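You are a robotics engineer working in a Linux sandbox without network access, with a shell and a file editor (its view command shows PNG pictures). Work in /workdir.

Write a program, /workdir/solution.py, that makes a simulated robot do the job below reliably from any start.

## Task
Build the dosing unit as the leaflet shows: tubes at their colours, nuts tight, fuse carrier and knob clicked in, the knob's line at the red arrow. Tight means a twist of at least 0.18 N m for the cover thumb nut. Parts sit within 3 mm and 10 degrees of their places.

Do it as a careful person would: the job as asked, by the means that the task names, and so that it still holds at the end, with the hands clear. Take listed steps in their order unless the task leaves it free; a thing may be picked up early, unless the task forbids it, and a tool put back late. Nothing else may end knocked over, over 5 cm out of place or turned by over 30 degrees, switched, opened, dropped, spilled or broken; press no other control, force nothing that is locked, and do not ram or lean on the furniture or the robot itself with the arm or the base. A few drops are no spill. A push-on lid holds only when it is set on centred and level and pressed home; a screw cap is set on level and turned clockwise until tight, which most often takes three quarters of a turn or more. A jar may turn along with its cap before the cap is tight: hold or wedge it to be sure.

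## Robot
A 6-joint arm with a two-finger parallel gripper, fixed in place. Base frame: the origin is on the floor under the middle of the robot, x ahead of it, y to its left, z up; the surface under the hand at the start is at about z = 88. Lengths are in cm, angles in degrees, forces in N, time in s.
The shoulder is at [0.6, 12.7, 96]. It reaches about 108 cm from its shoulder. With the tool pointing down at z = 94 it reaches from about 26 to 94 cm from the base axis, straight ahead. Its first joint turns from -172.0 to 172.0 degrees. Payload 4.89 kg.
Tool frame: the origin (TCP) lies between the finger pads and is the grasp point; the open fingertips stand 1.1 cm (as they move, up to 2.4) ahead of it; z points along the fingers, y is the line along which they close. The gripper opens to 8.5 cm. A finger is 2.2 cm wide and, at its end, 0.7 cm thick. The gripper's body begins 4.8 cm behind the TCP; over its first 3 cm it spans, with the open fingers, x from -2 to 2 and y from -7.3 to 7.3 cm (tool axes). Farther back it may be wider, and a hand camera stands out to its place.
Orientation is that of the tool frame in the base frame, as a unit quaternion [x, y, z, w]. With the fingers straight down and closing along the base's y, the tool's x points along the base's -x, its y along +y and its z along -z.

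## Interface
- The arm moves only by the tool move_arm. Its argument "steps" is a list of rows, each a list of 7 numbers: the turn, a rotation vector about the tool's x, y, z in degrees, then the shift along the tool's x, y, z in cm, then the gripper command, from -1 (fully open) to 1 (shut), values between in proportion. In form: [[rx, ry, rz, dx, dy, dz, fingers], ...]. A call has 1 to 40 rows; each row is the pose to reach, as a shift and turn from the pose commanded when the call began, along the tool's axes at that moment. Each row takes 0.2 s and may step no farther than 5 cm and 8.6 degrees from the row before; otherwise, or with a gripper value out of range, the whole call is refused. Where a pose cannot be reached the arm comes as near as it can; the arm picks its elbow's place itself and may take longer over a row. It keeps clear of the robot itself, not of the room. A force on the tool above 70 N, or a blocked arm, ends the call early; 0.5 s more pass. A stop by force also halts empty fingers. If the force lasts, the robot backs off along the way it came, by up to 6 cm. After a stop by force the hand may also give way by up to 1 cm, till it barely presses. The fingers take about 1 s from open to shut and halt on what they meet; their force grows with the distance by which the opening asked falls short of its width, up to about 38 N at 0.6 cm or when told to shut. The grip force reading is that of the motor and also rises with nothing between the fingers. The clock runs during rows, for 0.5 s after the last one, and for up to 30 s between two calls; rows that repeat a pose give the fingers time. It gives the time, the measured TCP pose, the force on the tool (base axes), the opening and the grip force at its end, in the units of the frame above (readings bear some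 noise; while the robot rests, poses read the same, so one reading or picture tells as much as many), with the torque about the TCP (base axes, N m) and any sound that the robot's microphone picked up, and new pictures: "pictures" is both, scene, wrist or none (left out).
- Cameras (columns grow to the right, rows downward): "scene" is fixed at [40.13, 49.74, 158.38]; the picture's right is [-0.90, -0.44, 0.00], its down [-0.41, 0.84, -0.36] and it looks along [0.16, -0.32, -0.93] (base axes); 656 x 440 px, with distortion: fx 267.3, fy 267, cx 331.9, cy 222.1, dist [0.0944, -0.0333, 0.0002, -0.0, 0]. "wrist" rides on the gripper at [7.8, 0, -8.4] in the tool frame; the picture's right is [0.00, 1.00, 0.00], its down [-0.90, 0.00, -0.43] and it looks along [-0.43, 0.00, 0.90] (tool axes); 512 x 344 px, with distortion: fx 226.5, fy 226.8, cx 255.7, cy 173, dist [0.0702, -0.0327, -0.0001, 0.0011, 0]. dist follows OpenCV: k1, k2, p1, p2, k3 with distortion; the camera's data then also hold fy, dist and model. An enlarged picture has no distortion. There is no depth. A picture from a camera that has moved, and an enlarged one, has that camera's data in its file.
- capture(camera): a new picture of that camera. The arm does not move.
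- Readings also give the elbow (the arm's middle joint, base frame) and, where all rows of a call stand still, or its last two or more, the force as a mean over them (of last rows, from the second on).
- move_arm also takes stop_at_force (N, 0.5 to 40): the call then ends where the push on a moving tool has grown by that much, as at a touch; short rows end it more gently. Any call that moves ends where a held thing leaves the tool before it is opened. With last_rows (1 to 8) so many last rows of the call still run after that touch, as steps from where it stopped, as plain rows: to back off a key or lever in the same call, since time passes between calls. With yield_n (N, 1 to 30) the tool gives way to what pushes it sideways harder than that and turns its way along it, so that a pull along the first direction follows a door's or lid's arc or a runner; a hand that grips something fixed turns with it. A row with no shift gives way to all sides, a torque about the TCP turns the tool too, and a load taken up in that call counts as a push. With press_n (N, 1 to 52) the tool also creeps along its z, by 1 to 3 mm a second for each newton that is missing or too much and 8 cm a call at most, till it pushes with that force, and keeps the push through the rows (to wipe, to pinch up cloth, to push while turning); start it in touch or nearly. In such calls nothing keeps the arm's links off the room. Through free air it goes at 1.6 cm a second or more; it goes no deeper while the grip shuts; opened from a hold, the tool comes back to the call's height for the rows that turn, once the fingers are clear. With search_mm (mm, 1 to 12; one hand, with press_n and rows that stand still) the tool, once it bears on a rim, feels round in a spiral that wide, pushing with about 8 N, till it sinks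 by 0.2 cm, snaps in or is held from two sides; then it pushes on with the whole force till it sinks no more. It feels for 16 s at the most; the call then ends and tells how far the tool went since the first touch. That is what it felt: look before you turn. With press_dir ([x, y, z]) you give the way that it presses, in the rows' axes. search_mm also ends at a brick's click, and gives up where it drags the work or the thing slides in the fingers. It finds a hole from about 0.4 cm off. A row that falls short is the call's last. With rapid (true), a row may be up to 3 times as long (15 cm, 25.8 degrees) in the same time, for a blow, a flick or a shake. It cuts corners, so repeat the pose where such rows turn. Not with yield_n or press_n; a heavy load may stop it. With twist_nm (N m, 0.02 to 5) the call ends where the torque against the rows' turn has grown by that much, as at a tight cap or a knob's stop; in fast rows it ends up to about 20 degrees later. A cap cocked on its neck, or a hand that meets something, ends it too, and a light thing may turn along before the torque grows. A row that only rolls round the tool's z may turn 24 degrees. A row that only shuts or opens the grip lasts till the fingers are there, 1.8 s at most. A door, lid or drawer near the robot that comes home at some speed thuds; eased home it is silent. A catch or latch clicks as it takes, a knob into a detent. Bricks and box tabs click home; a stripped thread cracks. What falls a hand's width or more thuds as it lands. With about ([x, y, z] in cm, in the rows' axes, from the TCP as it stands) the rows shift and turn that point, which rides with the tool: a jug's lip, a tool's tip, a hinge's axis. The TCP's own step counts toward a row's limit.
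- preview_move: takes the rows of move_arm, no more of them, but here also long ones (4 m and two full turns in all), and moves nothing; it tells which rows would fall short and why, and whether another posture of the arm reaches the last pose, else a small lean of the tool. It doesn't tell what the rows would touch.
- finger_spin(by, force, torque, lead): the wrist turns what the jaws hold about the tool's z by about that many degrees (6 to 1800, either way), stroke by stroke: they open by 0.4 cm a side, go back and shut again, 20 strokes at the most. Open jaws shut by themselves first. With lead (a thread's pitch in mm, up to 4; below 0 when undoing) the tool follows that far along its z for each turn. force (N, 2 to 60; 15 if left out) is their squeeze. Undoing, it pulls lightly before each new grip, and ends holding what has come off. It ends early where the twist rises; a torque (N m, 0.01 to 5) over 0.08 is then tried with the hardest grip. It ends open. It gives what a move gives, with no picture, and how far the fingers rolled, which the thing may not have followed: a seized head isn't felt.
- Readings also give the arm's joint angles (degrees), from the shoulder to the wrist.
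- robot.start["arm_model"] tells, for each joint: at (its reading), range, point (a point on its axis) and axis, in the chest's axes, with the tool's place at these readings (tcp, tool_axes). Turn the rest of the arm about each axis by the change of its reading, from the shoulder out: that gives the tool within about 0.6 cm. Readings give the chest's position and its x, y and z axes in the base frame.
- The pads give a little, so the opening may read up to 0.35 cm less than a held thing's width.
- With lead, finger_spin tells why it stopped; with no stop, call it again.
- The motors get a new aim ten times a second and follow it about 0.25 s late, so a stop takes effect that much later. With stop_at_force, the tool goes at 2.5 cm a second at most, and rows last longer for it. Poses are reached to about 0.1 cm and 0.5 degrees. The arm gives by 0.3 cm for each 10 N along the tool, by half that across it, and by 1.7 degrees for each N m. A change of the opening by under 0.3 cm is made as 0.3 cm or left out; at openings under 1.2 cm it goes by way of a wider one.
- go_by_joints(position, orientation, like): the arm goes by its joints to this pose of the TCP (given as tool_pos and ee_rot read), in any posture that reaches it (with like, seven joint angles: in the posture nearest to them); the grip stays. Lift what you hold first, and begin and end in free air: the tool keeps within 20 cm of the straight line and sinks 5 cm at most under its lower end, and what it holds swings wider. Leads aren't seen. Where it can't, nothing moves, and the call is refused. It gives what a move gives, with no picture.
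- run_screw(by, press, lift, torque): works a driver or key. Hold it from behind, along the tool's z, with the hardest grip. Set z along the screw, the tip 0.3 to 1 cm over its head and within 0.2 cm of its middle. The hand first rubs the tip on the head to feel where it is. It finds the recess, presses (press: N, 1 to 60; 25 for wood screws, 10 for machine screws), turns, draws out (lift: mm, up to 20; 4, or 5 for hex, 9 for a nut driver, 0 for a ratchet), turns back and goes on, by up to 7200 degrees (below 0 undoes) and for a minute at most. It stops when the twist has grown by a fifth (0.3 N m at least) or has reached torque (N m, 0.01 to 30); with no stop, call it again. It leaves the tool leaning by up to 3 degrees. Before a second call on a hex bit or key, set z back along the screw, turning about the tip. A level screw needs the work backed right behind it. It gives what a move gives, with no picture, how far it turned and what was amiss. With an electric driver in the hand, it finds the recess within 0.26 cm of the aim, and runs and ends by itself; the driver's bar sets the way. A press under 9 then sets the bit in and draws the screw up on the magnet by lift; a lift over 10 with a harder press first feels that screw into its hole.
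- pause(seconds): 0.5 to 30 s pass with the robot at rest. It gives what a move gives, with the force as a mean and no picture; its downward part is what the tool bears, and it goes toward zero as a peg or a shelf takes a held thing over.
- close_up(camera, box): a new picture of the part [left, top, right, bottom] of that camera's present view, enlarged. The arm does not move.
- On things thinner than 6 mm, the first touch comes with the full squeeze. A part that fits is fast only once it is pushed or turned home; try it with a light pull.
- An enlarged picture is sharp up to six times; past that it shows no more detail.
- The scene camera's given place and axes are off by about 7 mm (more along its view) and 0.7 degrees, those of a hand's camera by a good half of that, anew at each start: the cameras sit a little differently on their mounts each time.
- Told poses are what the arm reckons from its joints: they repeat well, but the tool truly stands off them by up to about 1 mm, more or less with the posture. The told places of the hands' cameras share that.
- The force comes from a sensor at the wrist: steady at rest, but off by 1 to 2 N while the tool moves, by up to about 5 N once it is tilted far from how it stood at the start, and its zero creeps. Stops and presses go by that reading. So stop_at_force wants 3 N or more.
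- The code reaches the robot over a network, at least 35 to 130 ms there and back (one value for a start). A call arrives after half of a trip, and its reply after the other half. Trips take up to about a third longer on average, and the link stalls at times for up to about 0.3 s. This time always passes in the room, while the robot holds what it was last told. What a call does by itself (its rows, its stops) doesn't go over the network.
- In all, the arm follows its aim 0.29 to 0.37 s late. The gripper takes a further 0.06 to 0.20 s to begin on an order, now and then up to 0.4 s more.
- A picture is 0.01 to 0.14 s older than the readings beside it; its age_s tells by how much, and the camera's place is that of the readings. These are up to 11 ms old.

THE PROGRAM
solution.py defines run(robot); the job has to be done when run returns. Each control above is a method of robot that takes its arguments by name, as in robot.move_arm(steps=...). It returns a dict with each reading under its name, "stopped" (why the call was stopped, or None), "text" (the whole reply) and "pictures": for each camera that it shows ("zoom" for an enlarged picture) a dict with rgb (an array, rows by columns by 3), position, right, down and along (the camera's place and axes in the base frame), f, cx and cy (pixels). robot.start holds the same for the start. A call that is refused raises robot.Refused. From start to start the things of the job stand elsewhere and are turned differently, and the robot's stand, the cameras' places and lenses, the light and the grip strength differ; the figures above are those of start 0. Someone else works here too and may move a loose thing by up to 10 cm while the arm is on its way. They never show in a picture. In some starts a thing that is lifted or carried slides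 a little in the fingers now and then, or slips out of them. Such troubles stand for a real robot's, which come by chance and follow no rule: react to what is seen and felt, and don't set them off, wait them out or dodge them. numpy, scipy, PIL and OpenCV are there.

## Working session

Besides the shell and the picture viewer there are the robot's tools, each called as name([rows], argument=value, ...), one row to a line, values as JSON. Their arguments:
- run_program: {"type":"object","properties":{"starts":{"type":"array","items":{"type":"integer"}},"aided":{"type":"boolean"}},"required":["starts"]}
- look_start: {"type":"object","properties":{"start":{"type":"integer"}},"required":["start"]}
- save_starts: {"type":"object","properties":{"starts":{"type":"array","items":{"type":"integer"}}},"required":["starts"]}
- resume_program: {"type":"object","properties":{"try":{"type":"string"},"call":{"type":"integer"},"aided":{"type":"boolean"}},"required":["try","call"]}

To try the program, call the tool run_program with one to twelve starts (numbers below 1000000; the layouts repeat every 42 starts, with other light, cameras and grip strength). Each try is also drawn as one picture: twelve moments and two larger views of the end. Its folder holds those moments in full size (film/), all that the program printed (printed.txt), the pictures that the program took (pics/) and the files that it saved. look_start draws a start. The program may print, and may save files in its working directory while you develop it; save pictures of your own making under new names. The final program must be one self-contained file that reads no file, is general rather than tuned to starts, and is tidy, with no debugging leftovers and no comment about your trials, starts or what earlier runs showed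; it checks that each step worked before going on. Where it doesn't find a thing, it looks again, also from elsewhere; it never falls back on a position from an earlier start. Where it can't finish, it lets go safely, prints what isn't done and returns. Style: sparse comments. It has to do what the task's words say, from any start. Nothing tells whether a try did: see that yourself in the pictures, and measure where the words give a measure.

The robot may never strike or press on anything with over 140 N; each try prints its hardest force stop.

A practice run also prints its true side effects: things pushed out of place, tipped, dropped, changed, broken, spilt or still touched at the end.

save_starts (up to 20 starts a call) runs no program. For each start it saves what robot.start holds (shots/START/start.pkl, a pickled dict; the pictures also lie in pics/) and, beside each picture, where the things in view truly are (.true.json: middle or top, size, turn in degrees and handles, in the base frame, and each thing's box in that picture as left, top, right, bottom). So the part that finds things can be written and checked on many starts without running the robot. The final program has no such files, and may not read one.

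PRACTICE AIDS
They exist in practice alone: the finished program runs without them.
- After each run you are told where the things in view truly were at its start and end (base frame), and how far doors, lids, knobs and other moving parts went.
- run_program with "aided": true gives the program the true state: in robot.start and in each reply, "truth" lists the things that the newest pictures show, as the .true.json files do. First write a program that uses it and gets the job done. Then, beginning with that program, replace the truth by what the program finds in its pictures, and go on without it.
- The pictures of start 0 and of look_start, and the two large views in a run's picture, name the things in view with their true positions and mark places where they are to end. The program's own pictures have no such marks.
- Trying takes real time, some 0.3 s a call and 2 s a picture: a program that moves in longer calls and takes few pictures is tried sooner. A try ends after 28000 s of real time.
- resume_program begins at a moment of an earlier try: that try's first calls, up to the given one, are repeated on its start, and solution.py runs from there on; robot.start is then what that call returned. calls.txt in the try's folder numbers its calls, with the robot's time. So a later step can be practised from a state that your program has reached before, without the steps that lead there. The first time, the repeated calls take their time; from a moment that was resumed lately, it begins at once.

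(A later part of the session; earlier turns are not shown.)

```bash
cd /workdir && cat src/c_vision.py
```

```text
# ---------------------------------------------------------------- fitting models to pictures


def sample(image, uv, mode=cv2.INTER_LINEAR):
    return cv2.remap(image, np.float32(uv), None, mode)


class View:
    """An undistorted picture with its camera and the (solids, pose) pairs that block its sight."""

    def __init__(self, picture, origin=np.eye(4), mount=np.eye(4), blockers=()):
        axes = Rotation.from_matrix(np.array([picture[k] for k in ('right', 'down', 'along')]).T)
        told = from_vector(np.r_[picture['position'], axes.as_rotvec(degrees=True)])
        self.camera, self.blockers = inv(origin) @ told @ mount, list(blockers)
        self.rgb, self.f, self.centre = picture['rgb'], picture['f'], np.array([picture['cx'], picture['cy']])
        self.size = np.array(self.rgb.shape[1::-1])
        self.smooth = cv2.GaussianBlur(np.float32(self.rgb), (0, 0), 1.0)
        self.gx, self.gy = cv2.Sobel(self.smooth, -1, 1, 0) / 8, cv2.Sobel(self.smooth, -1, 0, 1) / 8
        self.light = cv2.GaussianBlur(self.smooth.mean(2), (0, 0), 3) + 40

    @property
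    def eye(self):
        return self.camera[:3, 3]

    def project(self, points):
        p = apply(inv(self.camera), points)
        return p[..., :2] / np.maximum(p[..., 2:], 1e-3) * self.f + self.centre

    def scale(self, point):
        """Pixels per cm at this point."""
        return self.f / norm(point - self.eye)

    def on_plane(self, pixel, z):
        ray = self.camera[:3, :3] @ np.r_[(pixel - self.centre) / self.f, 1]
        return self.eye + ray * (z - self.eye[2]) / min(ray[2], -1e-3)

    def colours(self, points):
        return sample(self.smooth, self.project(points)[None])

    def sees(self, points):
        uv = self.project(points)
        seen = ((uv > 4) & (uv < self.size - 5)).all(1)
        for solids, pose in self.blockers:
            seen[seen] = ~hidden(solids, apply(inv(pose), points[seen]), apply(inv(pose), self.eye))
        return seen

    def outline(self, solids, pose, spacing=5):
        """The model's edges that face the camera, in its own frame."""
        eye = apply(inv(pose), self.eye)
        edges = np.vstack([s.edges(eye, spacing / self.scale(pose[:3, 3])) for s in solids if s.drawn])
        return edges[~hidden(solids, edges[:, :3], eye)]

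    def normals(self, edges, pose):
        uv = self.project(apply(pose, edges[:, :3]))
        along = unit(self.project(apply(pose, edges[:, :3] + 0.01 * edges[:, 3:])) - uv)
        return uv, np.c_[-along[:, 1], along[:, 0]]

    def offsets(self, uv, normal, reach):
        """Distance in pixels to the likeliest edge along each normal, and that edge's strength."""
        steps, along = span(reach + 1, 0.5), np.c_[normal[:, 1], -normal[:, 0]]
        line = uv[:, None] + steps[:, None] * normal[:, None]
        gx, gy = (sum(sample(g, line + k * along[:, None], cv2.INTER_CUBIC) for k in (-1.5, 0, 1.5)) / 3
                  for g in (self.gx, self.gy))
        across, askew = (norm(gx * d[:, None, :1] + gy * d[:, None, 1:]) for d in (normal, along))
        strength = ((across - 1.5 * askew) / (sample(self.light, line) + 1e-3))[:, 1:-1]
        before, middle, after = across[:, :-2], across[:, 1:-1], across[:, 2:]
        strength[(middle <= before) | (middle < after) | (strength < 0.012)] = 0
        best = np.arange(len(uv)), np.argmax(np.sqrt(strength) * np.exp(-0.85 * (steps[1:-1] / reach) ** 2), 1)
        a, b, c = before[best], middle[best], after[best]
        return steps[best[1] + 1] + np.clip(0.25 * (a - c) / (a - 2 * b + c - 1e-9), -0.5, 0.5), strength[best]

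    def measure(self, solids, pose, reach):
        """Edge offsets, their weights, and their derivatives by the model's and the camera's pose."""
        edges = self.outline(solids, pose)
        edges = edges[self.sees(apply(pose, edges[:, :3]))]
        if not len(edges):
            return np.zeros(0), np.zeros(0), np.zeros((0, 12))
        uv, normal = self.normals(edges, pose)
        offset, strength = self.offsets(uv, normal, reach)
        relative = inv(self.camera) @ pose
        p = apply(relative, edges[:, :3])
        by_point = self.f / p[:, 2:] * np.c_[normal, -(normal * p[:, :2]).sum(1) / p[:, 2]]
        by_model = by_point @ relative[:3, :3]
        slope = np.c_[by_model, np.radians(np.cross(edges[:, :3], by_model)), -by_point, -np.radians(np.cross(p, by_point))]
        return offset, strength, slope

    def support(self, solids, pose):
        """The share of the model's edges in sight that the picture bears out."""
        tolerance = 0.6 + 0.02 * self.scale(pose[:3, 3])
        offset, strength, _ = self.measure(solids, pose, 2 * tolerance)
        return np.sum((strength > 0) & (np.abs(offset) < tolerance)) / (len(offset) + 2)


def weights(offset, strength, reach):
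    return np.minimum(strength / 0.06, 1) / (1 + (4 * offset / reach) ** 2) ** 2


def fit(solids, pose, view, spread, reach=0.3, frame=None):
    """Refines a pose that is good to `reach`; `spread` is how far it may shift and turn in `frame`."""
    frame = pose if frame is None else frame
    inside, moved, prior = inv(frame) @ pose, np.zeros(6), np.diag(np.array(spread, float) ** -2)
    carry = np.array([to_vector(inv(inside) @ from_vector(1e-4 * e) @ inside) / 1e-4 for e in np.eye(6)]).T
    for share in (1, 0.8, 0.6, 0.4, 0.25, 0.15, 0, 0):
        pixels = max(2.5, share * reach * view.scale(pose[:3, 3]))
        offset, strength, slope = view.measure(solids, pose, pixels)
        J = slope[:, :6] @ carry
        weighted = J.T * weights(offset, strength, pixels) * (2.5 / pixels) ** 2
        moved += np.linalg.solve(prior + weighted @ J, weighted @ offset - prior @ moved)
        pose = frame @ from_vector(moved) @ inside
    return pose


def fit_mount(pose, views):
    """The unit's pose and the wrist camera's error of mounting, from views at several tilts."""
    H, g = np.diag(np.array([2, 2, 2, 0.001, 0.001, 2, 1, 1, 1, 1, 1, 1]) ** -2.0), np.zeros(12)
    jitter = np.diag(np.array([0.03, 0.03, 0.03, 0.1, 0.1, 0.1]) ** -2.0)
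    for view in views:
        for _, seen in scan(UNIT, [pose @ shift(z=z) for z in span(0.8, 0.4)], view, 1.5)[:1]:
            seen = fit(UNIT, seen, view, [0.5, 0.5, 0.5, 1, 1, 1], 0.4)
            offset, strength, slope = view.measure(UNIT, seen, 2.5)
            own = slope.T * weights(offset, strength, 2.5) * 10 @ slope
            own -= own[:, 6:] @ np.linalg.solve(own[6:, 6:] + jitter, own[6:])
            H, g = H + own, g + own[:, :6] @ to_vector(inv(pose) @ seen)
    step = np.linalg.solve(H, g)
    return pose @ from_vector(step[:6]), from_vector(step[6:])


def edge_field(image, blur):
    """Edge directions as doubled-angle vectors, about 1 long on any clear edge."""
    image = cv2.GaussianBlur(image, (0, 0), blur)
    gx, gy = cv2.Sobel(image, -1, 1, 0) / 8, cv2.Sobel(image, -1, 0, 1) / 8
    xx, yy, xy = (gx * gx).sum(2), (gy * gy).sum(2), (gx * gy).sum(2)
    size, faint = np.sqrt(xx + yy) + 1e-6, 0.05 * (image.mean(2) + 40) / np.hypot(1.3, blur)
    return np.float32(np.dstack([xx - yy, 2 * xy]) / (size * (size + faint))[..., None])


def doubled(normals):
    return np.c_[normals[:, 0] ** 2 - normals[:, 1] ** 2, 2 * normals[:, 0] * normals[:, 1]]


def scan(solids, poses, view, reach, step=0.15, axes=np.eye(3)[:2]):
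    """These poses, each at its best shift along the axes, with their scores, best first."""
    field = edge_field(view.smooth, 0.5 * step * view.scale(poses[0][:3, 3]))
    shifts, found = grid(*[span(reach, step)] * len(axes)) @ axes, []
    for pose in poses:
        edges = view.outline(solids, pose, max(3, 0.35 * view.scale(pose[:3, 3])))
        count = len(edges)
        edges = edges[view.sees(apply(pose, edges[:, :3]))]
        if len(edges) > 8:
            values = sample(field, view.project(apply(pose, edges[:, :3]) + shifts[:, None]))
            score = (values * doubled(view.normals(edges, pose)[1])).sum((1, 2)) / (max(len(edges), count / 2) + 5)
            found.append((score.max(), shift(*shifts[score.argmax()]) @ pose))
    return sorted(found, key=lambda f: -f[0])


def scan_all_turns(kind, view, point):
    """Poses of a part that lies anyhow about a point, with their scores, best first."""
    cell, half, reach = max(norm(kind.sparse - kind.middle).max() / 20, 0.12), 32, 12
    ray = point - view.eye
    right = unit(np.cross(view.camera[:3, 1], ray))
    axes = dict(right=right, down=np.cross(unit(ray), right), along=unit(ray))
    steps = span((half + reach) * cell, cell / 3)
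    plane = point + grid(steps, steps) @ [axes['down'], right]
    patch = View(dict(axes, position=view.eye, f=norm(ray) / cell, cx=0, cy=0,
                      rgb=sample(view.smooth, view.project(plane).reshape(len(steps), -1, 2))))
    seen = ndimage.minimum_filter(view.sees(plane).reshape(len(steps), -1), 9)
    field = (edge_field(patch.smooth, 1.7) * seen[..., None])[::3, ::3]
    windows = np.lib.stride_tricks.sliding_window_view(field, (2 * reach + 1,) * 2, (0, 1))
    shifted = windows.reshape(-1, (2 * reach + 1) ** 2)
    # Rolls about the line of sight and changes of distance are complex factors on the outline.
    factors, found = np.outer(np.exp(1j * np.radians(range(0, 360, 6))), [0.93, 1, 1.07, 1.15]).reshape(-1, 1), []
    for pitch in (pitch for pitch in range(6, 180, 12) if abs(pitch - 90) > 20 or not kind.flat):
        for yaw in kind.looks[::int(len(kind.looks) / 32 / np.sin(np.radians(pitch))) + 1]:
            model = turn('y', pitch) @ turn('z', yaw) @ shift(*-kind.middle)
            pose = patch.camera @ shift(z=norm(ray)) @ model
            uv, normal = (v @ [1, 1j] for v in patch.normals(patch.outline(kind.solids, pose, 1.5), pose))
            at, values = (factors * uv).ravel(), (factors / abs(factors) * normal) ** 2 / (len(uv) + 15)
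            row, column = (np.int32(np.clip(np.round(v) + half, 0, 2 * half)) for v in (at.imag, at.real))
            index = 2 * (row * (2 * half + 1) + column)[:, None] + [0, 1]
            scores = sparse.csr_matrix((np.float32(values.view(float)).ravel(), index.ravel(), np.arange(len(factors) + 1) * 2 * len(uv)),
                                       (len(factors), len(shifted))) @ shifted
            k, i, j = np.unravel_index(scores.argmax(), (len(factors), *windows.shape[3:]))
            place = shift(*np.array([(j - reach) * cell, (i - reach) * cell, norm(ray)]) / abs(factors[k]))
            found.append((scores.max(), patch.camera @ place @ turn('z', np.angle(factors[k, 0], True)) @ model))
    return sorted(found, key=lambda f: -f[0])


def peaks(score, least, spacing):
    found = np.argwhere((score > least) & (score == ndimage.maximum_filter(score, spacing)))
    return found[np.argsort(-score[tuple(found.T)])]


def spot_outlines(view, outlines, z, least, cell=0.15):
    """Places on a level plane where one of these flat outlines shows."""
    axis = span(36, cell)
    plane = (grid(axis, axis, [z]) + [*view.eye[:2], 0]).reshape(len(axis), -1, 3)
    uv = view.project(plane)
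    inside = ndimage.minimum_filter(((uv > 0) & (uv < view.size - 1)).all(2), 7)
    window = ndimage.find_objects(np.uint8(inside))[0]
    field, best = edge_field(sample(view.smooth, uv[window]), 1.0) * inside[window][..., None], 0
    for edges in outlines:
        cells = np.int32(np.round(edges[:, :2] / cell))
        half = np.abs(cells).max()
        kernel = np.zeros((2 * half + 1, 2 * half + 1, 2), np.float32)
        np.add.at(kernel, tuple(cells.T + half), doubled(edges[:, 3:5] * [1, -1]) / len(edges))
        best = np.maximum(best, sum(cv2.filter2D(field[..., k], -1, kernel[..., k], borderType=cv2.BORDER_CONSTANT)
                                    for k in (0, 1)))
    return [plane[window][i, j] for i, j in peaks(best, least, 2 * half)[:25]]


def tinted(image, colour):
    """Which pixels of a white-balanced image have this colour."""
    hue, saturation, value = cv2.split(cv2.cvtColor(image, cv2.COLOR_RGB2HSV))
    middle, tolerance, (s0, s1), (v0, v1) = colour
    return (np.abs(wrap(hue - middle)) <= tolerance) & (s0 <= saturation) & (saturation <= s1) & (v0 <= value) & (value <= v1)


def spot_unit(view, height):
    """Where the dark pump housings on their light case match the picture best."""
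    cell = 0.5
    xs, ys = np.arange(-10.5, 5.1, cell), span(17, cell)
    plan = grid(xs, ys, [0.5])
    dark = np.any([solid.contains(plan) for solid in bodies(UNIT)], 0)
    template = cv2.GaussianBlur(np.float32(~dark).reshape(len(xs), -1), (0, 0), 1.2)
    axis = span(110, cell)
    floor, grey, found = grid(axis, axis, [1]), view.smooth.mean(2), []
    for yaw in range(-90, 91, 5):
        frame = shift(z=height) @ turn('z', yaw)
        image = sample(grey, view.project(apply(frame, floor)).reshape(len(axis), -1, 2))
        score = cv2.matchTemplate(cv2.GaussianBlur(image, (0, 0), 0.8), template, cv2.TM_CCOEFF_NORMED)
        score[cv2.matchTemplate(np.float32(image == 0), np.ones_like(template), cv2.TM_CCORR) > 0.2 * template.size] = 0
        i, j = np.unravel_index(score.argmax(), score.shape)
        found.append((score[i, j], frame @ shift(axis[i] - xs[0], axis[j] - ys[0])))
    return max(found, key=lambda f: f[0])
```

```bash
cd /workdir && cat src/d_arm.py; cat hooks.py dev.py build.py
```

```text
# ---------------------------------------------------------------- the arm

SHOULDER = (6.0, 0.0, 96.0)
OPEN, ROLL_LIMIT = 8.5, 168


def down(position, yaw, lean=0.0):
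    """The tool pointing down, leaning towards `yaw`, which is where its camera looks."""
    return shift(*position) @ turn('z', yaw) @ turn('y', 180 - lean)


def backed(pose, distance):
    """This pose drawn back as steeply upward as the fingers allow."""
    return shift(*distance * unit((0, 0, 1) - pose[2, 1] * pose[:3, 1])) @ pose


def posture(poses, shoulder):
    """For tool poses: the arm's spare reach, its last joint's angle, and the middles of its wrist joints."""
    x, z = poses[..., :3, 0], poses[..., :3, 2]
    wrist = poses[..., :3, 3] - 24.2 * z
    out = wrist - shoulder
    swing = np.arctan2(out[..., 1], out[..., 0]) - np.arcsin(13.33 / np.maximum(norm(out[..., :2]), 14))
    side = np.stack([-np.sin(swing), np.cos(swing), 0 * swing], -1)
    link = unit(np.cross(z, side))
    joints = np.stack([wrist, wrist - 10 * link, wrist - 10 * link - 13.33 * side], -2)
    roll = np.degrees(np.arctan2((np.cross(x, link) * z).sum(-1), -(link * x).sum(-1)))
    return 81.7 - norm(joints[..., 2, :] - shoulder), roll, joints


class Arm:
    """The robot, with all poses in the frame `origin`; `slack` leads from the tool's measured pose to its aim."""

    def __init__(self, robot):
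        self.robot, self.reply, self.asked = robot, robot.start, OPEN
        self.origin, self.mount, self.slack, self.heard = np.eye(4), np.eye(4), np.eye(4), ''
        self.lens = View(robot.capture(camera='wrist')['pictures']['wrist'])
        self.camera = inv(self.pose) @ self.lens.camera

    @property
    def pose(self):
        axes = Rotation.from_quat(self.reply['ee_rot']).as_rotvec(degrees=True)
        return inv(self.origin) @ from_vector(np.r_[self.reply['tool_pos'], axes])

    @property
    def shoulder(self):
        return apply(inv(self.origin), SHOULDER)

    @property
    def width(self):
        return self.reply['gripper_width']

    @property
    def roll(self):
        return self.reply['joint angles'][-1]

    def send(self, steps, width=None, **options):
        """Runs steps of shift and turn; tells whether nothing stopped them."""
        self.asked = self.asked if width is None else width
        command = float(np.clip(1 - 2 * self.asked / OPEN, -1, 1))
        aim = self.pose @ self.slack @ from_vector(steps[-1])
        self.reply = self.robot.move_arm(steps=[[*np.roll(step, 3).tolist(), command] for step in steps], **options)
        self.heard += ' '.join(line for line in self.reply['text'].splitlines() if line.startswith('heard'))
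        arrived = not self.reply['stopped'] and within(self.pose, aim, 0.3, 2)
        self.slack = from_vector(0.8 * arrived * to_vector(inv(self.pose) @ aim))
        return not self.reply['stopped']

    def move(self, *goals, width=None, step=4.5, rest=0, **options):
        """Moves in straight lines through the goals; tells whether nothing stopped it."""
        path = [self.pose @ self.slack]
        for goal in goals or path[:]:
            v = to_vector(inv(path[-1]) @ goal)
            n = int(max(norm(v[:3]) / step, norm(v[3:]) / 8)) + 1
            path += [path[-1] @ from_vector(v * (k + 1) / n) for k in range(n)]
        now, later, back = path[1:35], path[35:], inv(path[0])
        if not self.send([to_vector(back @ pose) for pose in now + now[-1:] * rest], width, **options):
            return False
        if not within(self.pose, now[-1], 2.5, 5):
            return False
        return not later or self.move(*later, step=step, rest=rest, **options)

    def spin(self, degrees, width, step=23, lead=0.0, **options):
        """Sets the opening, then rolls about the tool's axis, advancing by `lead` each turn."""
        angles = np.linspace(0, degrees, int(abs(degrees) / step) + 2)
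        return self.send([[0, 0, lead * a / 360, 0, 0, a] for a in angles], width, **options)

    def twist(self):
        """The torque about the vertical, at rest."""
        self.reply = self.robot.pause(seconds=0.5)
        return self.reply['wrist_torque'][2]

    def look(self, point=None, radius=None, blockers=()):
        """A picture from the wrist, enlarged about a point if one is given."""
        size = self.lens.size
        box = 0, 0, *size
        if point is not None:
            self.lens.camera = self.pose @ self.camera @ self.mount
            depth = max(apply(inv(self.lens.camera), point)[2], 1)
            half = size * np.clip(radius * self.lens.f / depth / size[1], 1 / 12, 1 / 2)
            middle = np.clip(self.lens.project(point), half, size - half)
            box = *(middle - half), *(middle + half)
        picture = self.robot.close_up(camera='wrist', box=[float(v) for v in box])['pictures']['zoom']
        return View(picture, self.origin, self.mount, [(hand(self.width), self.pose), *blockers])

    def overview(self):
        height, width = self.robot.start['pictures']['scene']['rgb'].shape[:2]
        return View(self.robot.close_up(camera='scene', box=[0, 0, width, height])['pictures']['zoom'], self.origin)
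import os, traceback
cv2.setNumThreads(1)
SKIP_TURN = True
DROP_P = 0.17
GO_ON = True
RESUME = None
SPECIAL = lambda job: norm(job.arm.origin[:2, 3] - (54.1, 49.8)) < 0.5
RNG = np.random.default_rng(); PEND = [None]
N = [0]; EVENTS = []; T0 = time.time()
LOGF = open('log.txt', 'w', buffering=1)
def log(*a): print(*a, file=LOGF)
def keep(**k):
    with open('views.pkl', 'ab') as f: pickle.dump(dict(n=N[0], **k), f)
class Spy:
    def __init__(s, robot):
        s.r = robot; s.start = robot.start; s.Refused = robot.Refused
    def __getattr__(s, name):
        def call(**kw):
            cut = None
            if name == 'move_arm' and PEND[0] is not None:
                st = kw['steps']; cut = int(PEND[0] * len(st)); PEND[0] = None
                kw['steps'] = st[:cut] + [[*x[:6], 1 - 2 * min(JOB.arm.width + 1.5, 8.5) / 8.5] for x in (st + st[-1:] * 2)[cut:cut + 3]]
            t0 = time.time(); r = getattr(s.r, name)(**kw); N[0] += 1
            if cut is not None: r['text'] += '\nTEST left the tool'; r['stopped'] = 'test'
            if name not in ('close_up', 'capture'):
                known = ('chest', 'elbow', 'joint', 'ee_rot', 'mean force', 'time_s', 'tool_pos', 'ft_force', 'wrist_torque', 'gripper_width', 'grasp_force')
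                extra = ' | '.join(l.split('; the commanded')[0] for l in r['text'].split('\n') if not l.startswith(known))
                T = inv(JOB.arm.origin) @ from_vector(np.r_[r['tool_pos'], Rotation.from_quat(r['ee_rot']).as_rotvec(degrees=True)])
                log(f"  #{N[0]} ({time.time()-t0:.0f}s) t{r['time_s']:.0f}", *(f'{k[:6]}={len(v) if k == "steps" else v}' for k, v in kw.items()), T[:3, 3], f"y{wrap(heading(T[:,1])-90):.0f} l{180-tilt(T):.0f} j{r['joint angles'][-1]:.0f} F{r['ft_force']} M{r['wrist_torque'][2]} w{r['gripper_width']} g{r['grasp_force']}", extra)
            return r
        return call
def snap(view, items, tag, **k):
    cv2.imwrite(f'o{N[0]:04d}_{tag.split()[0]}.jpg', overlay(view, items, tag=f'{N[0]} {tag}'), [1, 80])
    keep(tag=tag, png=cv2.imencode('.png', view.rgb)[1], camera=view.camera, f=view.f, centre=view.centre, tool=JOB.arm.pose, w=JOB.arm.width, fitted=[(p.kind.name, p.pose) for p in JOB.fitted], white=JOB.finder.white, **k)
def hook(cls):
    def deco(f):
        old = getattr(cls, f.__name__)
        setattr(cls, f.__name__, lambda self, *a, **k: f(self, lambda *b, **c: old(self, *b, **c), *a, **k))
    return deco
def pv(T): return f'{T[:3,3]} yaw{heading(T[:,0]) if tilt(T)<60 else heading(-T[:,2]):.1f} tilt{tilt(T):.1f}'
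@hook(Finder)
def examine(self, old, kind, view, lead, astray):
    p = old(kind, view, lead, astray); log('examine', N[0], kind.name, lead.round(1), pv(p.pose) if p.support else '', f'{p.support:.2f}')
    snap(view, [p.model] if p.support else [], f'ex_{kind.name} {p.support:.2f}', kind=kind.name, lead=lead, pose=p.pose, loose=[(q.kind.name, q.pose) for q in JOB.loose]); return p
@hook(Finder)
def examine_anyhow(self, old, kind, view, lead, *a):
    p = old(kind, view, lead, *a); log('anyhow', N[0], kind.name, pv(p.pose) if p.support else '', f'{p.support:.2f}')
    if p.support > .4: cv2.imwrite(f'o{N[0]:04d}_any.jpg', overlay(view, [p.model], tag=f'{N[0]} any {p.support:.2f} t{tilt(p.pose):.0f}'), [1, 80])
    return p
@hook(Finder)
def leads(self, old, kind, view, known, astray):
    r = old(kind, view, known, astray)
    if astray:
        im = view.rgb[:, :, ::-1].copy()
        for q in r: cv2.circle(im, (int(q[0]), int(q[1])), 9, (255, 0, 255), 1)
        cv2.imwrite(f'o{self.gl:04d}_gl.jpg', im)
        keep(tag='gl', kind=kind.name, png=cv2.imencode('.png', view.rgb)[1], camera=view.camera, f=view.f, centre=view.centre, tool=JOB.arm.pose, w=JOB.arm.width, fitted=[], white=self.white)
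    return r
@hook(Job)
def insert(self, old, *a):
    if self.may_drop: self.may_drop = False; PEND[0] = RNG.uniform(0.1, 0.95)
    return old(*a)
@hook(Job)
def look(self, old, *a):
    self.view = old(*a); return self.view
@hook(Job)
def glance(self, old, *a):
    self.finder.gl = N[0] + 1; log('glance', N[0] + 1, [k.name for k in KINDS.values() if self.missing(k)]); return old(*a)
@hook(Job)
def choose(self, old, *a):
    p = old(*a)
    if p is NO_PLAN: log('plan NONE', [q.at for q in a[0]]); return p
    T = p.part.pose @ p.grip
    log('plan', f'{p.cost:.1f} w{p.width}', p.part.at, f'yaw{wrap(heading(T[:,1])-90):.0f} lean{180-tilt(T):.0f} tip', apply(p.grip, (0, 0, fingertip(p.width))), '->', pv(p.goal)); return p
@hook(Job)
def measure_hold(self, old):
    h = self.held; v = old(); k = h.kind
    d = np.r_[apply(self.held.pose, k.middle) - apply(h.pose, k.middle), to_vector(self.held.pose @ inv(h.pose))[3:]]
    log('hold', N[0], k.name, d, round(self.held.support, 2))
    if norm(d[:3]) > .25 or abs(d[4]) > 4: EVENTS.append(f'{N[0]}:{k.name} slid {norm(d[:3]):.1f}/{d[4]:.0f}')
    b = v.blockers; v.blockers = b[:-1]
    snap(v, [(k.solids, self.arm.pose @ self.held.pose)], f'hold_{k.name} {self.held.support:.2f}', kind=k.name, before=h.pose, after=self.held.pose); v.blockers = b
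    return v
@hook(Job)
def unit_error(self, old, view, place):
    e = old(view, place); log('unit', to_vector(inv(place) @ e @ place)[:3], round(view.support(UNIT, e), 2)); return e
@hook(Job)
def lower(self, old, *a, **k):
    r = old(*a, **k); log('lowered', round(r, 2)); return r
@hook(Job)
def seated(self, old, kind, seat):
    if SKIP_TURN and kind.name == 'nut': seat = shift(z=.55) @ seat
    try: return old(kind, seat)
    finally:
        v = self.view; s, p = v.blockers.pop() if v.blockers[-1][0] is kind.solids else (kind.solids, seat); su = v.support(s, p)
        log('seated', N[0], kind.name, to_vector(inv(seat) @ p), round(su, 2)); snap(v, [(s, p)], f'seat_{kind.name} {su:.2f}', kind=kind.name, seat=seat, pose=p)
@hook(Job)
def tighten(self, old, seat):
    if SKIP_TURN:
        return self.release()
    return old(seat)
@hook(Job)
def install(self, old, name, seat):
    self.step += 1
    if SPECIAL(self):
        globals()['NO_PLAN'] = NO_PLAN._replace(cost=16.5); globals()['DROP_P'] = 0
        if name != 'cover': return seat
    if self.step <= self.skip: return self.fitted[min(self.step, len(self.fitted)) - 1].pose
    log('=====', name, seat[:3, 3], 'call', N[0], f'real {time.time()-T0:.0f} cpu {time.process_time():.0f}')
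    keep(tag='state', name=name, step=self.step, study=self.study, origin=self.arm.origin, mount=self.arm.mount, white=self.finder.white, loose=[(p.kind.name, p.pose, p.support) for p in self.loose], fitted=[(p.kind.name, p.pose) for p in self.fitted])
    self.doing = name; self.may_drop = RNG.random() < DROP_P
    try: return old(name, seat)
    except Stuck as e:
        if not GO_ON: raise
        log('STUCK', N[0], e); EVENTS.append(f'{N[0]}:STUCK {e}'); self.recover(); self.fitted.append(Part(KINDS[name], shift(90, 90, -20))); return seat
@hook(Job)
def study_unit(self, old):
    self.step = self.skip = 0
    if not RESUME:
        self.study = old(); log('study', self.study, to_vector(self.arm.origin)); return self.study
    with open(f'/workdir/runs/{RESUME[0]}/views.pkl', 'rb') as f:
        while True:
            try: r = pickle.load(f)
            except EOFError: break
            if r['n'] > RESUME[1]: break
            if r['tag'] == 'state': s = r
    self.arm.origin, self.arm.mount, self.finder, self.skip = s['origin'], s['mount'], Finder(s['white']), s['step'] - 1
    self.loose, self.fitted = ([Part(KINDS[n], *p) for n, *p in s[k]] for k in ('loose', 'fitted'))
    self.study = s['study']; return self.study
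def _mishap(self, text):
    Exception.__init__(self, text); log('MISHAP', N[0], text); EVENTS.append(f'{N[0]}:{getattr(JOB, "doing", "")}: {"TESTDROP" if "TEST" in JOB.arm.reply["text"] else text}')
Mishap.__init__ = _mishap
def run(robot):
    global JOB
    JOB = Job(Spy(robot)); end = 'DONE'
    try: JOB.build(); JOB.leave()
    except Exception as e:
        log(traceback.format_exc()[-900:]); end = repr(e)
    log('END', end, len(JOB.fitted), EVENTS, f'real {time.time()-T0:.0f} cpu {time.process_time():.0f}')
    print(' ' * 3000, end, len(JOB.fitted), len(EVENTS))
# ---- dev helpers (not part of the final program)
import pickle, time
np.set_printoptions(suppress=True, linewidth=170, precision=2)
def overlay(view, items, z=2, tag=''):
    im = cv2.resize(view.rgb[:, :, ::-1], None, fx=z, fy=z, interpolation=cv2.INTER_CUBIC)
    for solids, pose in items:
        e = view.outline(solids, pose); e = e[view.sees(apply(pose, e[:, :3]))]
        if not len(e): continue
        tol = 0.6 + 0.02 * view.scale(pose[:3, 3])
        uv, n = view.normals(e, pose); d, s = view.offsets(uv, n, 2 * tol)
        for p, h in zip(uv, (s > 0) & (abs(d) < tol)):
            cv2.circle(im, tuple((((p + .5) * z - .5) * 16).round().astype(int)), 20, (0, 255, 0) if h else (0, 0, 255), -1, cv2.LINE_AA, 4)
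    cv2.putText(im, tag, (4, im.shape[0] - 12), 0, 1.3, (255, 0, 255), 3)
    return im
import sys,glob
parts=sorted(glob.glob('/workdir/src/*.py'))
open('/workdir/solution.py','w').write('\n\n'.join(open(p).read().rstrip('\n')+'\n' for p in parts+sys.argv[1:]))
```

```bash
cd /workdir && cat src/e_bench.py src/f_plan.py
```

```text
# ---------------------------------------------------------------- finding the parts


class Part:
    def __init__(self, kind, pose, support=1.0):
        self.kind, self.pose, self.support = kind, pose, support
        self.at, self.model, self.astray = apply(pose, kind.middle), (kind.solids, pose), False

    @property
    def sure(self):
        return self.support > (0.79 if self.kind.plain else 0.6)

    def covers(self, point, margin=0.5):
        return norm((apply(self.pose, self.kind.sparse) - point)[:, :2]).min() < margin


def ground(points, margin=0.0):
    xy = points[..., :2]
    over = [((xy > box.lo[:2] - margin) & (xy < box.hi[:2] + margin)).all(-1) for box in (CASE, BOARD)]
    return np.select(over, (0, MAT), TABLE)


def tippings(kind, pose):
    """How a flat part at this level pose may come to rest aslant, on an edge or on its own bumps."""
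    points = apply(pose, kind.dense[::13])
    middle = points.mean(0)
    rows, poses = np.c_[(points - middle)[:, :2], np.ones(len(points))], []
    for margin, share in ((0, 0), (0, 0.5), (0.7, 0)):
        floor = ground(points, margin)
        weight = [*share * rows[floor == floor.min(), :2].mean(0), 1]
        a, b, rise = linprog(weight, -rows, points[:, 2] - floor, bounds=(None, None)).x
        slanted = from_vector(np.r_[middle + (0, 0, rise), np.degrees([b, -a, 0])]) @ shift(*-middle) @ pose
        if 0.02 < np.hypot(a, b) < 0.5 and not any(within(slanted, other, 0.1, 1) for other in poses):
            poses.append(slanted)
    return poses


def distinct(scored, count):
    poses = []
    for _, pose in scored:
        if len(poses) < count and not any(within(pose, other, 1, 30) for other in poses):
            poses.append(pose)
    return poses


def rectangles(dx, dy, step):
    corners = np.c_[rectangle(0, 0, dx, dy), np.zeros(4)]
    return [loop(apply(turn('z', yaw), corners)[:, :2], 0, 0.2) for yaw in range(0, 180, step)]


class Finder:
    def __init__(self, white):
        self.white = white

    def tint(self, kind, view, point):
        """How much of the picture about this point has the kind's colour."""
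        radius = (2.6 if kind.name == 'cover' else 0.55) * view.scale(point)
        ring = np.clip(view.project(point) + arc(0, 0, 0, radius, 1)[:, :2], 0, view.size - 1)
        return tinted(sample(view.smooth, ring[None]) / self.white, kind.colour).mean()

    def leads(self, kind, view, known, astray):
        """Pixels where a part of this kind may be, besides the known ones."""
        if not kind.grey:
            mask = np.uint8(tinted(view.smooth / self.white, kind.colour))
            for part in known:
                hull = cv2.convexHull(np.int32(np.clip(view.project(apply(part.pose, kind.sparse)), -999, 999)))
                cv2.polylines(cv2.fillConvexPoly(mask, hull, 0), [hull], True, 0, int(0.6 * view.scale(part.at)) + 1)
            _, _, stats, middles = cv2.connectedComponentsWithStats(mask)
            return [middle for middle, area in zip(middles[1:], stats[1:, cv2.CC_STAT_AREA])
                    if area > (4 if kind.flat else 0.7) * view.scale(view.on_plane(middle, MAT)) ** 2]
        if kind.flat:
            shapes, rise, share = [(rectangles(4.7, 4.2, 4) + rectangles(4.5, 4, 4), 0.25)], 0.3, 0.6 if astray else 0.8
        else:
            shapes, rise, share = [([arc(0, 0, 0, kind.size, 0.1)], 0.25)], kind.height, 0.5
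            shapes += [(rectangles(kind.size, kind.height / 2, 15), 0.36)] * astray
        points = [point for floor in ((MAT, 1.5) if astray else (MAT,)) for outlines, least in shapes
                  for point in spot_outlines(view, outlines, floor + rise, least) if self.tint(kind, view, point) > share]
        pixels = [view.project(point + (0, 0, kind.middle[2] - rise)) for point in points]
        return [pixel for k, pixel in enumerate(pixels) if all(norm(pixel - other) > 7 for other in pixels[:k])]

    def examine(self, kind, view, lead, astray):
        """The part resting on a level top that best explains the picture about a lead."""
        pixel, found = view.project(lead), []
        rests = [(kind.upright, kind.looks), (kind.lying, kind.side)] + [(kind.inverted, kind.looks)] * astray
        for floor, (rest, yaws) in itertools.product([MAT, TABLE] + [0] * astray, rests):
            at = view.on_plane(pixel, floor + apply(rest, kind.middle)[2])
            if not len(yaws) or floor not in (ground(at, -1), ground(at, 1)):
                continue
            poses = [shift(*at[:2], floor) @ turn('z', yaw) @ rest for yaw in yaws]
            if kind.flat:
                found += self.fit_flat(kind, view, distinct(scan(kind.solids, poses, view, 1.5, 0.3), 4))
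                continue
            for pose in distinct(scan(kind.solids, poses, view, 1.05), 2):
                pose = fit(kind.solids, pose, view, [0.3, 0.3, 0.02, 0.1, 0.1, 10], frame=pose @ inv(rest))
                if floor in (ground(apply(pose, kind.middle), margin) for margin in (-0.6, 0.6)):
                    found.append(pose)
        return self.likeliest(kind, view, found)

    def examine_anyhow(self, kind, view, lead, relief, guesses):
        """The same for a part that may lie tilted, upside down or on other things."""
        poses, scored = list(guesses), scan_all_turns(kind, view, lead)
        for low, high, count in ((0, 25, 3), (25, 120, 3), (120, 180, 2)):
            poses += distinct([found for found in scored if low <= tilt(found[1]) <= high], count)
        for reach in (0.8, 0.5, 0.25) if kind.flat else (0.3, 0.2):
            poses = [fit(kind.solids, pose, view, [0.5, 0.5, 0.5, 8, 8, 8], reach, pose @ shift(*kind.middle)) for pose in poses]
        if len(kind.looks) == 1:
            poses = [pose @ turn('z', heading(pose[2]) - 90) for pose in poses]
        clouds = apply_each(np.array(poses), kind.sparse)
        return self.likeliest(kind, view, [pose for pose, points in zip(poses, clouds)
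                                           if relief.bears(points) and view.sees(points).mean() > 0.6])

    def likeliest(self, kind, view, poses):
        """A part that is upside down, or a ring seen side on, shows fewer of its marks and has to fit better."""
        parts = [Part(kind, np.eye(4), 0)]
        for pose in (pose @ twin for pose in poses for twin in kind.twins):
            part, points = Part(kind, pose, view.support(kind.solids, pose)), apply(pose, kind.sparse)
            side_on = kind.plain and abs(unit(view.eye - part.at) @ pose[:3, 2]) < 0.25
            part.support -= (0.04 if kind.solids is TUBE else 0.1) * (side_on or tilt(pose) > 120)
            buried = np.any([box.contains(points + (0, 0, 0.4)) for box in (CASE, *EQUIPMENT)], 0).mean()
            if self.tint(kind, view, part.at) > 0.35 and buried < 0.25:
                parts.append(part)
        return max(parts, key=lambda part: part.support)

    @staticmethod
    def fit_flat(kind, view, level):
        poses = []
        for pose in level:
            for rest in [pose] + tippings(kind, pose):
                seen = view.on_plane(view.project(pose[:3, 3]), rest[2, 3])
                poses += [shift(*seen - rest[:3, 3]) @ rest @ turn('z', yaw) for yaw in (-3, 0, 3)]
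        poses = distinct(scan(kind.solids, poses, view, 0.6, 0.2), 2) if poses else []
        for reach in (0.5, 0.25):
            poses = [fit(kind.solids, pose, view, [0.3, 0.3, 0.2, 2, 2, 3], reach) for pose in poses]
        return poses
# ---------------------------------------------------------------- choosing grips and routes

APPROACH_GAP, RELEASE_GAP, TIGHT_GAP, STANDOFF = 1.0, 0.6, 0.35, 4.0
SPOTS = grid([-21, -3], [-32, -26, -12, 0, 12, 26, 32])
SLIGHT = (0, 10, -10, 20, -20, 30, -30)
STEEP = (*SLIGHT, 45, -45, 60, -60, 90, -90, 110, -110, 120, -120, 135, -135, 150, -150, 180)


class Relief:
    """Height maps of all that stands on the bench, for keeping the hand clear of it."""
    CELL, CORNER, SHAPE = 0.15, np.array([-60, -80]), np.array([700, 1060])
    fixed = None

    def __init__(self, parts, shoulder, failed):
        if Relief.fixed is None:
            Relief.fixed = np.full(self.SHAPE, TABLE, np.float32)
            for solid in [BOARD, *EQUIPMENT, *bodies(UNIT)]:
                top = grid(*(np.arange(a + 0.03, b, 0.1) for a, b in zip(solid.lo[:2], solid.hi[:2])), [solid.hi[2]])
                self.stamp(Relief.fixed, top[solid.holds(top)])
        self.near, self.shoulder, self.failed = Relief.fixed.copy(), shoulder, failed
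        for part in parts:
            self.stamp(self.near, apply(part.pose, part.kind.dense))
        small, medium, large = (cv2.getStructuringElement(cv2.MORPH_ELLIPSE, (n, n)) for n in (3, 5, 15))
        self.core = cv2.erode(self.near, small) - 0.1
        self.close, self.wide = cv2.dilate(self.near, medium), cv2.dilate(self.near, large)

    def cells(self, points):
        index = np.clip(np.int32((points[..., :2] - self.CORNER) / self.CELL), 0, self.SHAPE - 1)
        return index[..., 0], index[..., 1]

    def stamp(self, heights, points):
        np.maximum.at(heights, self.cells(points), points[:, 2])

    def above(self, heights, points):
        return points[..., 2] - heights[self.cells(points)]

    def bears(self, points):
        """Whether a thing with these points is borne on all sides, and not sunk."""
        feet = points[self.above(self.wide, points) < 0.8] - points.mean(0)
        borne = (feet @ arc(0, 0, 0, 1, 0.5)[:, :3].T > -0.6).any(0).all()
        return borne and np.median(self.above(self.near, points)) > -0.3

    def behind(self, view, pixel, rise):
        """Where the line of sight through a pixel comes down to `rise` above the things under it."""
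        ray = np.linspace(view.on_plane(pixel, 3 + rise), view.on_plane(pixel, TABLE + rise), 91)
        return ray[np.argmax(self.above(self.near, ray) < rise + 0.01)]

    def reachable(self, poses, slack=0.0):
        spare, roll, joints = posture(poses, self.shoulder)
        out = joints[..., 0, :2] - self.shoulder[:2]
        shelf = norm(joints - np.clip(joints, SHELF.lo, SHELF.hi)).min(-1)
        sideways = np.abs((poses[..., :3, 2] * unit(joints[..., 1, :] - joints[..., 2, :])).sum(-1))
        return ((spare > 1 - slack) & (np.abs(roll) < ROLL_LIMIT + 5 * slack) & (norm(out) > 27 - slack) & (shelf > 8 - slack)
                & (sideways < 0.8 + slack / 10) & ((poses[..., :2, 2] * unit(out)).sum(-1) > -0.6 - slack / 10))

    def cost(self, poses, width, gap=0.0, caution=1.0, grazing=False):
        """How awkward these tool poses are for fingers that open by a gap; infinite where the arm can't take them."""
        lean, cost = 180 - tilt(poses), np.full(len(poses), np.inf)
        ok = (lean < 78) & (np.abs(poses[:, 2, 1]) < 0.75)
        ok[ok] = self.reachable(poses[ok]) & self.reachable(shift(z=STANDOFF) @ poses[ok])
        body = self.above(self.wide, apply_each(poses[ok], BODY)).min(1)
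        ok[ok] = body > 0.5
        points = apply_each(poses[ok], np.vstack([fingers(width), fingers(min(width + gap, OPEN))]))
        cells = self.cells(points)
        core, near, close, wide = (points[..., 2] - top[cells] for top in (self.core, self.near, self.close, self.wide))
        room = (core if grazing else near).min(1)
        tight = 8 * np.maximum(0.3 - room, 0) + (close < 0).any(1)
        tight += (100 * (near < 0) + 6 * (close < 0) + 6 * (wide < 0)).mean(1)
        cost[ok] = (np.where(room > 0.1, caution * tight, np.inf) + np.maximum(2 - body[body > 0.5], 0)
                    + lean[ok] / 20 + 10 * np.abs(poses[ok, 2, 1]))
        for pose in self.failed:
            cost += 8 / (1 + (((poses - pose) * [2, 2, 2, 0.25]) ** 2).sum((1, 2)))
        return cost

    def opening(self, pose, least, most):
        """The widest opening in this range that leaves the fingers well clear."""
        clear = [width for width in np.linspace(least, most, 6)
                 if self.above(self.wide, apply(pose, fingers(width))).min() > 0.3]
        return max(clear, default=least)

    def blocked(self, points, way):
        """The share of a thing's points that run into others as it is shifted."""
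        return np.clip(-self.above(self.near, points + np.linspace(way / 5, way, 5)[:, None]), 0, 1).mean()

    def obscured(self, poses, point):
        """Whether something stands between the hand's camera and a point."""
        rays = point + np.linspace(0.1, 1, 30)[:, None] * (apply_each(poses, np.array([LENS])) - point)
        return (self.above(self.wide, rays) < 0).any(1)

    def route(self, start, goal, load, margin=1.5):
        """The lowest clear way up, across and down, turning the way that the wrist allows."""
        swing, ways = wrap(heading(goal[:, 1]) - heading(start[:, 1])), []
        rest = to_vector(inv(start) @ turn('z', -swing) @ goal) * [0, 0, 0, 1, 1, 1]
        lowest = min(start[2, 3], goal[2, 3])
        for height, yaw in itertools.product(np.arange(lowest, max(lowest + 1, 15)), (swing, swing - np.copysign(360, swing))):
            count = int(max(apart(start, goal)[0] / 4, (abs(yaw) + norm(rest)) / 7.5)) + 1
            path = np.array([turn('z', t * yaw) @ start @ from_vector(t * rest) for t in np.linspace(0, 1, 3 * count + 1)])
            path[:, :3, 3] = np.linspace(*(np.maximum(T[:3, 3], (-np.inf, -np.inf, height)) for T in (start, goal)), len(path))
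            for _ in range(3):
                spare, roll, joints = posture(path, self.shoulder)
                out = joints[:, 0, :2] - self.shoulder[:2]
                path[:, :2, 3] += (np.minimum(spare - 0.8, 0) + np.maximum(27 - norm(out), 0))[:, None] * unit(out)
            if np.abs(np.diff(roll)).max() < 90:
                room = self.above(self.wide, apply_each(path, np.vstack([BODY, load]))).min(1)
                ends = self.above(self.wide, apply_each(np.array([start, goal]), np.vstack([BODY, load]))).min()
                if count == 1 and room.min() > ends - 0.3:
                    return [goal]
                ways.append((min(room.min(), margin) - 3 * (not self.reachable(path, 1).all()), path[::3]))
                if ways[-1][0] >= margin:
                    break
        path = max(ways, key=lambda way: way[0])[1]
        return [path[0], *path]


@functools.lru_cache
def grips(kind, hold, leans, grazing):
    """Sets of tool poses on a part, each with a cost that grows as the pads cover less of it."""
    line, found = grid([0], [0], np.linspace(-0.5, 0.5, 12) * hold.length), []
    stretch = 10 * max(hold.width + APPROACH_GAP - OPEN, 0)
    for lean in leans:
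        asides = span(0.8, 0.1) if grazing else span(0.6 if lean else 0, 0.2)
        for aside, deep in itertools.product(asides, np.arange(0.1, 0.9, 0.15)):
            tips = down((0, 0, 0), 0, lean) @ shift(aside, 0, deep)
            x, _, z = apply(inv(tips), line).T
            share = np.mean((np.abs(x) < 0.95) & (z < -0.05))
            if share > 0.45:
                x, y, z = apply_each(inv(hold.frames @ tips), kind.dense[::5]).T
                in_pads = (np.abs(x) < 1.15) & (z < 0.05) & (np.abs(np.abs(y) - hold.width / 2 - 0.75) < 0.6)
                poses = hold.frames[~(in_pads | (z < -3.5)).any(0)] @ tips @ shift(z=-fingertip(hold.width))
                found.append((7 * (1 - share) + 1.5 * abs(aside) + 0.3 * deep + stretch, poses))
    return [grip for grip in found if len(grip[1])]


Plan = collections.namedtuple('Plan', 'cost part grip width opening goal')
NO_PLAN = Plan(75, None, None, None, None, None)


def better_plan(best, extra, relief, part, hold, leans, grazing, goals, tool):
    """The cheapest way to take a part by this hold to one of the goals, if it beats the best so far."""
    goals, gap = np.array(goals), TIGHT_GAP if grazing else APPROACH_GAP
    for weakness, poses in grips(part.kind, hold, leans, grazing) if len(goals) and extra < best.cost else ():
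        picks = part.pose @ poses
        costs = extra + weakness + relief.cost(picks, hold.width, gap, 1, grazing)
        costs += 0.3 * (1 - picks[:, :3, 1] @ tool[:3, 1])
        costs += 2 * relief.obscured(shift(z=STANDOFF) @ picks, (part.pose @ hold.frames[0])[:3, 3])
        for k in np.argsort(costs)[:2]:
            if costs[k] < best.cost:
                places = goals @ poses[k]
                rolls = posture(np.array([picks[k], *places]), relief.shoulder)[1]
                totals = costs[k] + np.abs(rolls[1:] - rolls[0]) / 600 + relief.cost(places, hold.width, RELEASE_GAP, 0.3)
                if totals.min() < best.cost:
                    best = Plan(totals.min(), part, poses[k], hold.width, min(hold.width + gap, OPEN), goals[totals.argmin()])
    return best


def resting_ways(part):
    """Sets of turns at which a part can be put down, those that are of most use first."""
    kind = part.kind
    if kind.flat:
        halfway = [kind.resting(turn('y', slope)) for slope in (45, 60)]
    else:
        rolls = (0, 180) if kind.name == 'rotor' else np.arange(0, 360, 30) + 90 - heading(part.pose[2])
        halfway = [kind.lying @ turn('z', roll) for roll in rolls]
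    inverted = [kind.resting(turn('y', 8 * kind.flat) @ turn('x', 180))]
    ways = [(AROUND, [kind.upright])] + [(yaws, rests) for rests in (halfway, inverted) for yaws in (SLIGHT, (-90, 90, 180))]
    return [np.array([turn('z', yaw) @ rest for yaw in yaws for rest in rests]) for yaws, rests in ways]


def set_downs(relief, part, rests):
    """Poses at these turns on the free, level spots of the bench that are nearest to a part."""
    spots, free = np.c_[SPOTS, np.minimum(ground(SPOTS), MAT)], []
    for spot in sorted(spots, key=lambda spot: norm(spot - part.at) + abs(spot[1]) / 2):
        poses = shift(*spot) @ rests
        cells = relief.cells(apply_each(poses, part.kind.sparse))
        level = ((relief.wide[cells] < spot[2] + 0.1) & (relief.near[cells] > spot[2] - 0.1)).all(1)
        if level.any():
            free.append(poses[level])
    return [pose for poses in free[:4] for pose in poses]


def plan_move(options, seats, tool):
    """A plan that takes one of the (relief, part) options to a seat, or else to where it is easier to take."""
    best = NO_PLAN
    for grazing, risk in ((False, 0), (True, 50)):
        for relief, part in options:
            leans = (0,) if part.kind.name == 'nut' else SLIGHT
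            if tilt(part.pose) < 50:
                best = better_plan(best, risk, relief, part, part.kind.holds[0], leans, grazing, seats, tool)
        for relief, part in options:
            for rank, rests in enumerate(resting_ways(part)):
                detour = risk + 3 + rank if grazing else (12 if part.astray else 6) + 13 * rank
                goals = set_downs(relief, part, rests) if detour < best.cost else []
                for hold in part.kind.holds:
                    best = better_plan(best, detour, relief, part, hold, STEEP, grazing, goals, tool)
    return best


def plan_drag(relief, part):
    """Where the shut fingertips can press on a part's top, and the shift that frees it best; None if nowhere."""
    points = apply(part.pose, part.kind.dense)

    def trouble(way):
        moved, best = Part(part.kind, shift(*way) @ part.pose), NO_PLAN
        for hold in part.kind.holds:
            best = better_plan(best, 0, relief, moved, hold, STEEP, False, [moved.pose], moved.pose)
        return min(best.cost, 25) + 150 * relief.blocked(points[::9], way)

    way = min(arc(0, 0, 0, 2.5, 1.3)[:, :3], key=trouble)
    top = points[points[:, 2] > points[:, 2].max() - 0.3].mean(0)
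    aims = grid(span(0.5, 0.25), span(0.5, 0.25), AROUND, span(30, 15))
    poses = np.array([down(top + (x, y, 0.15), yaw, lean) @ shift(z=-fingertip(0)) for x, y, yaw, lean in aims])
    costs = relief.cost(poses, 0) + np.minimum(relief.cost(shift(*way) @ poses, 0), 20) + 3 * norm(aims[:, :2])
    return (poses[costs.argmin()], way) if np.isfinite(costs.min()) else None
```

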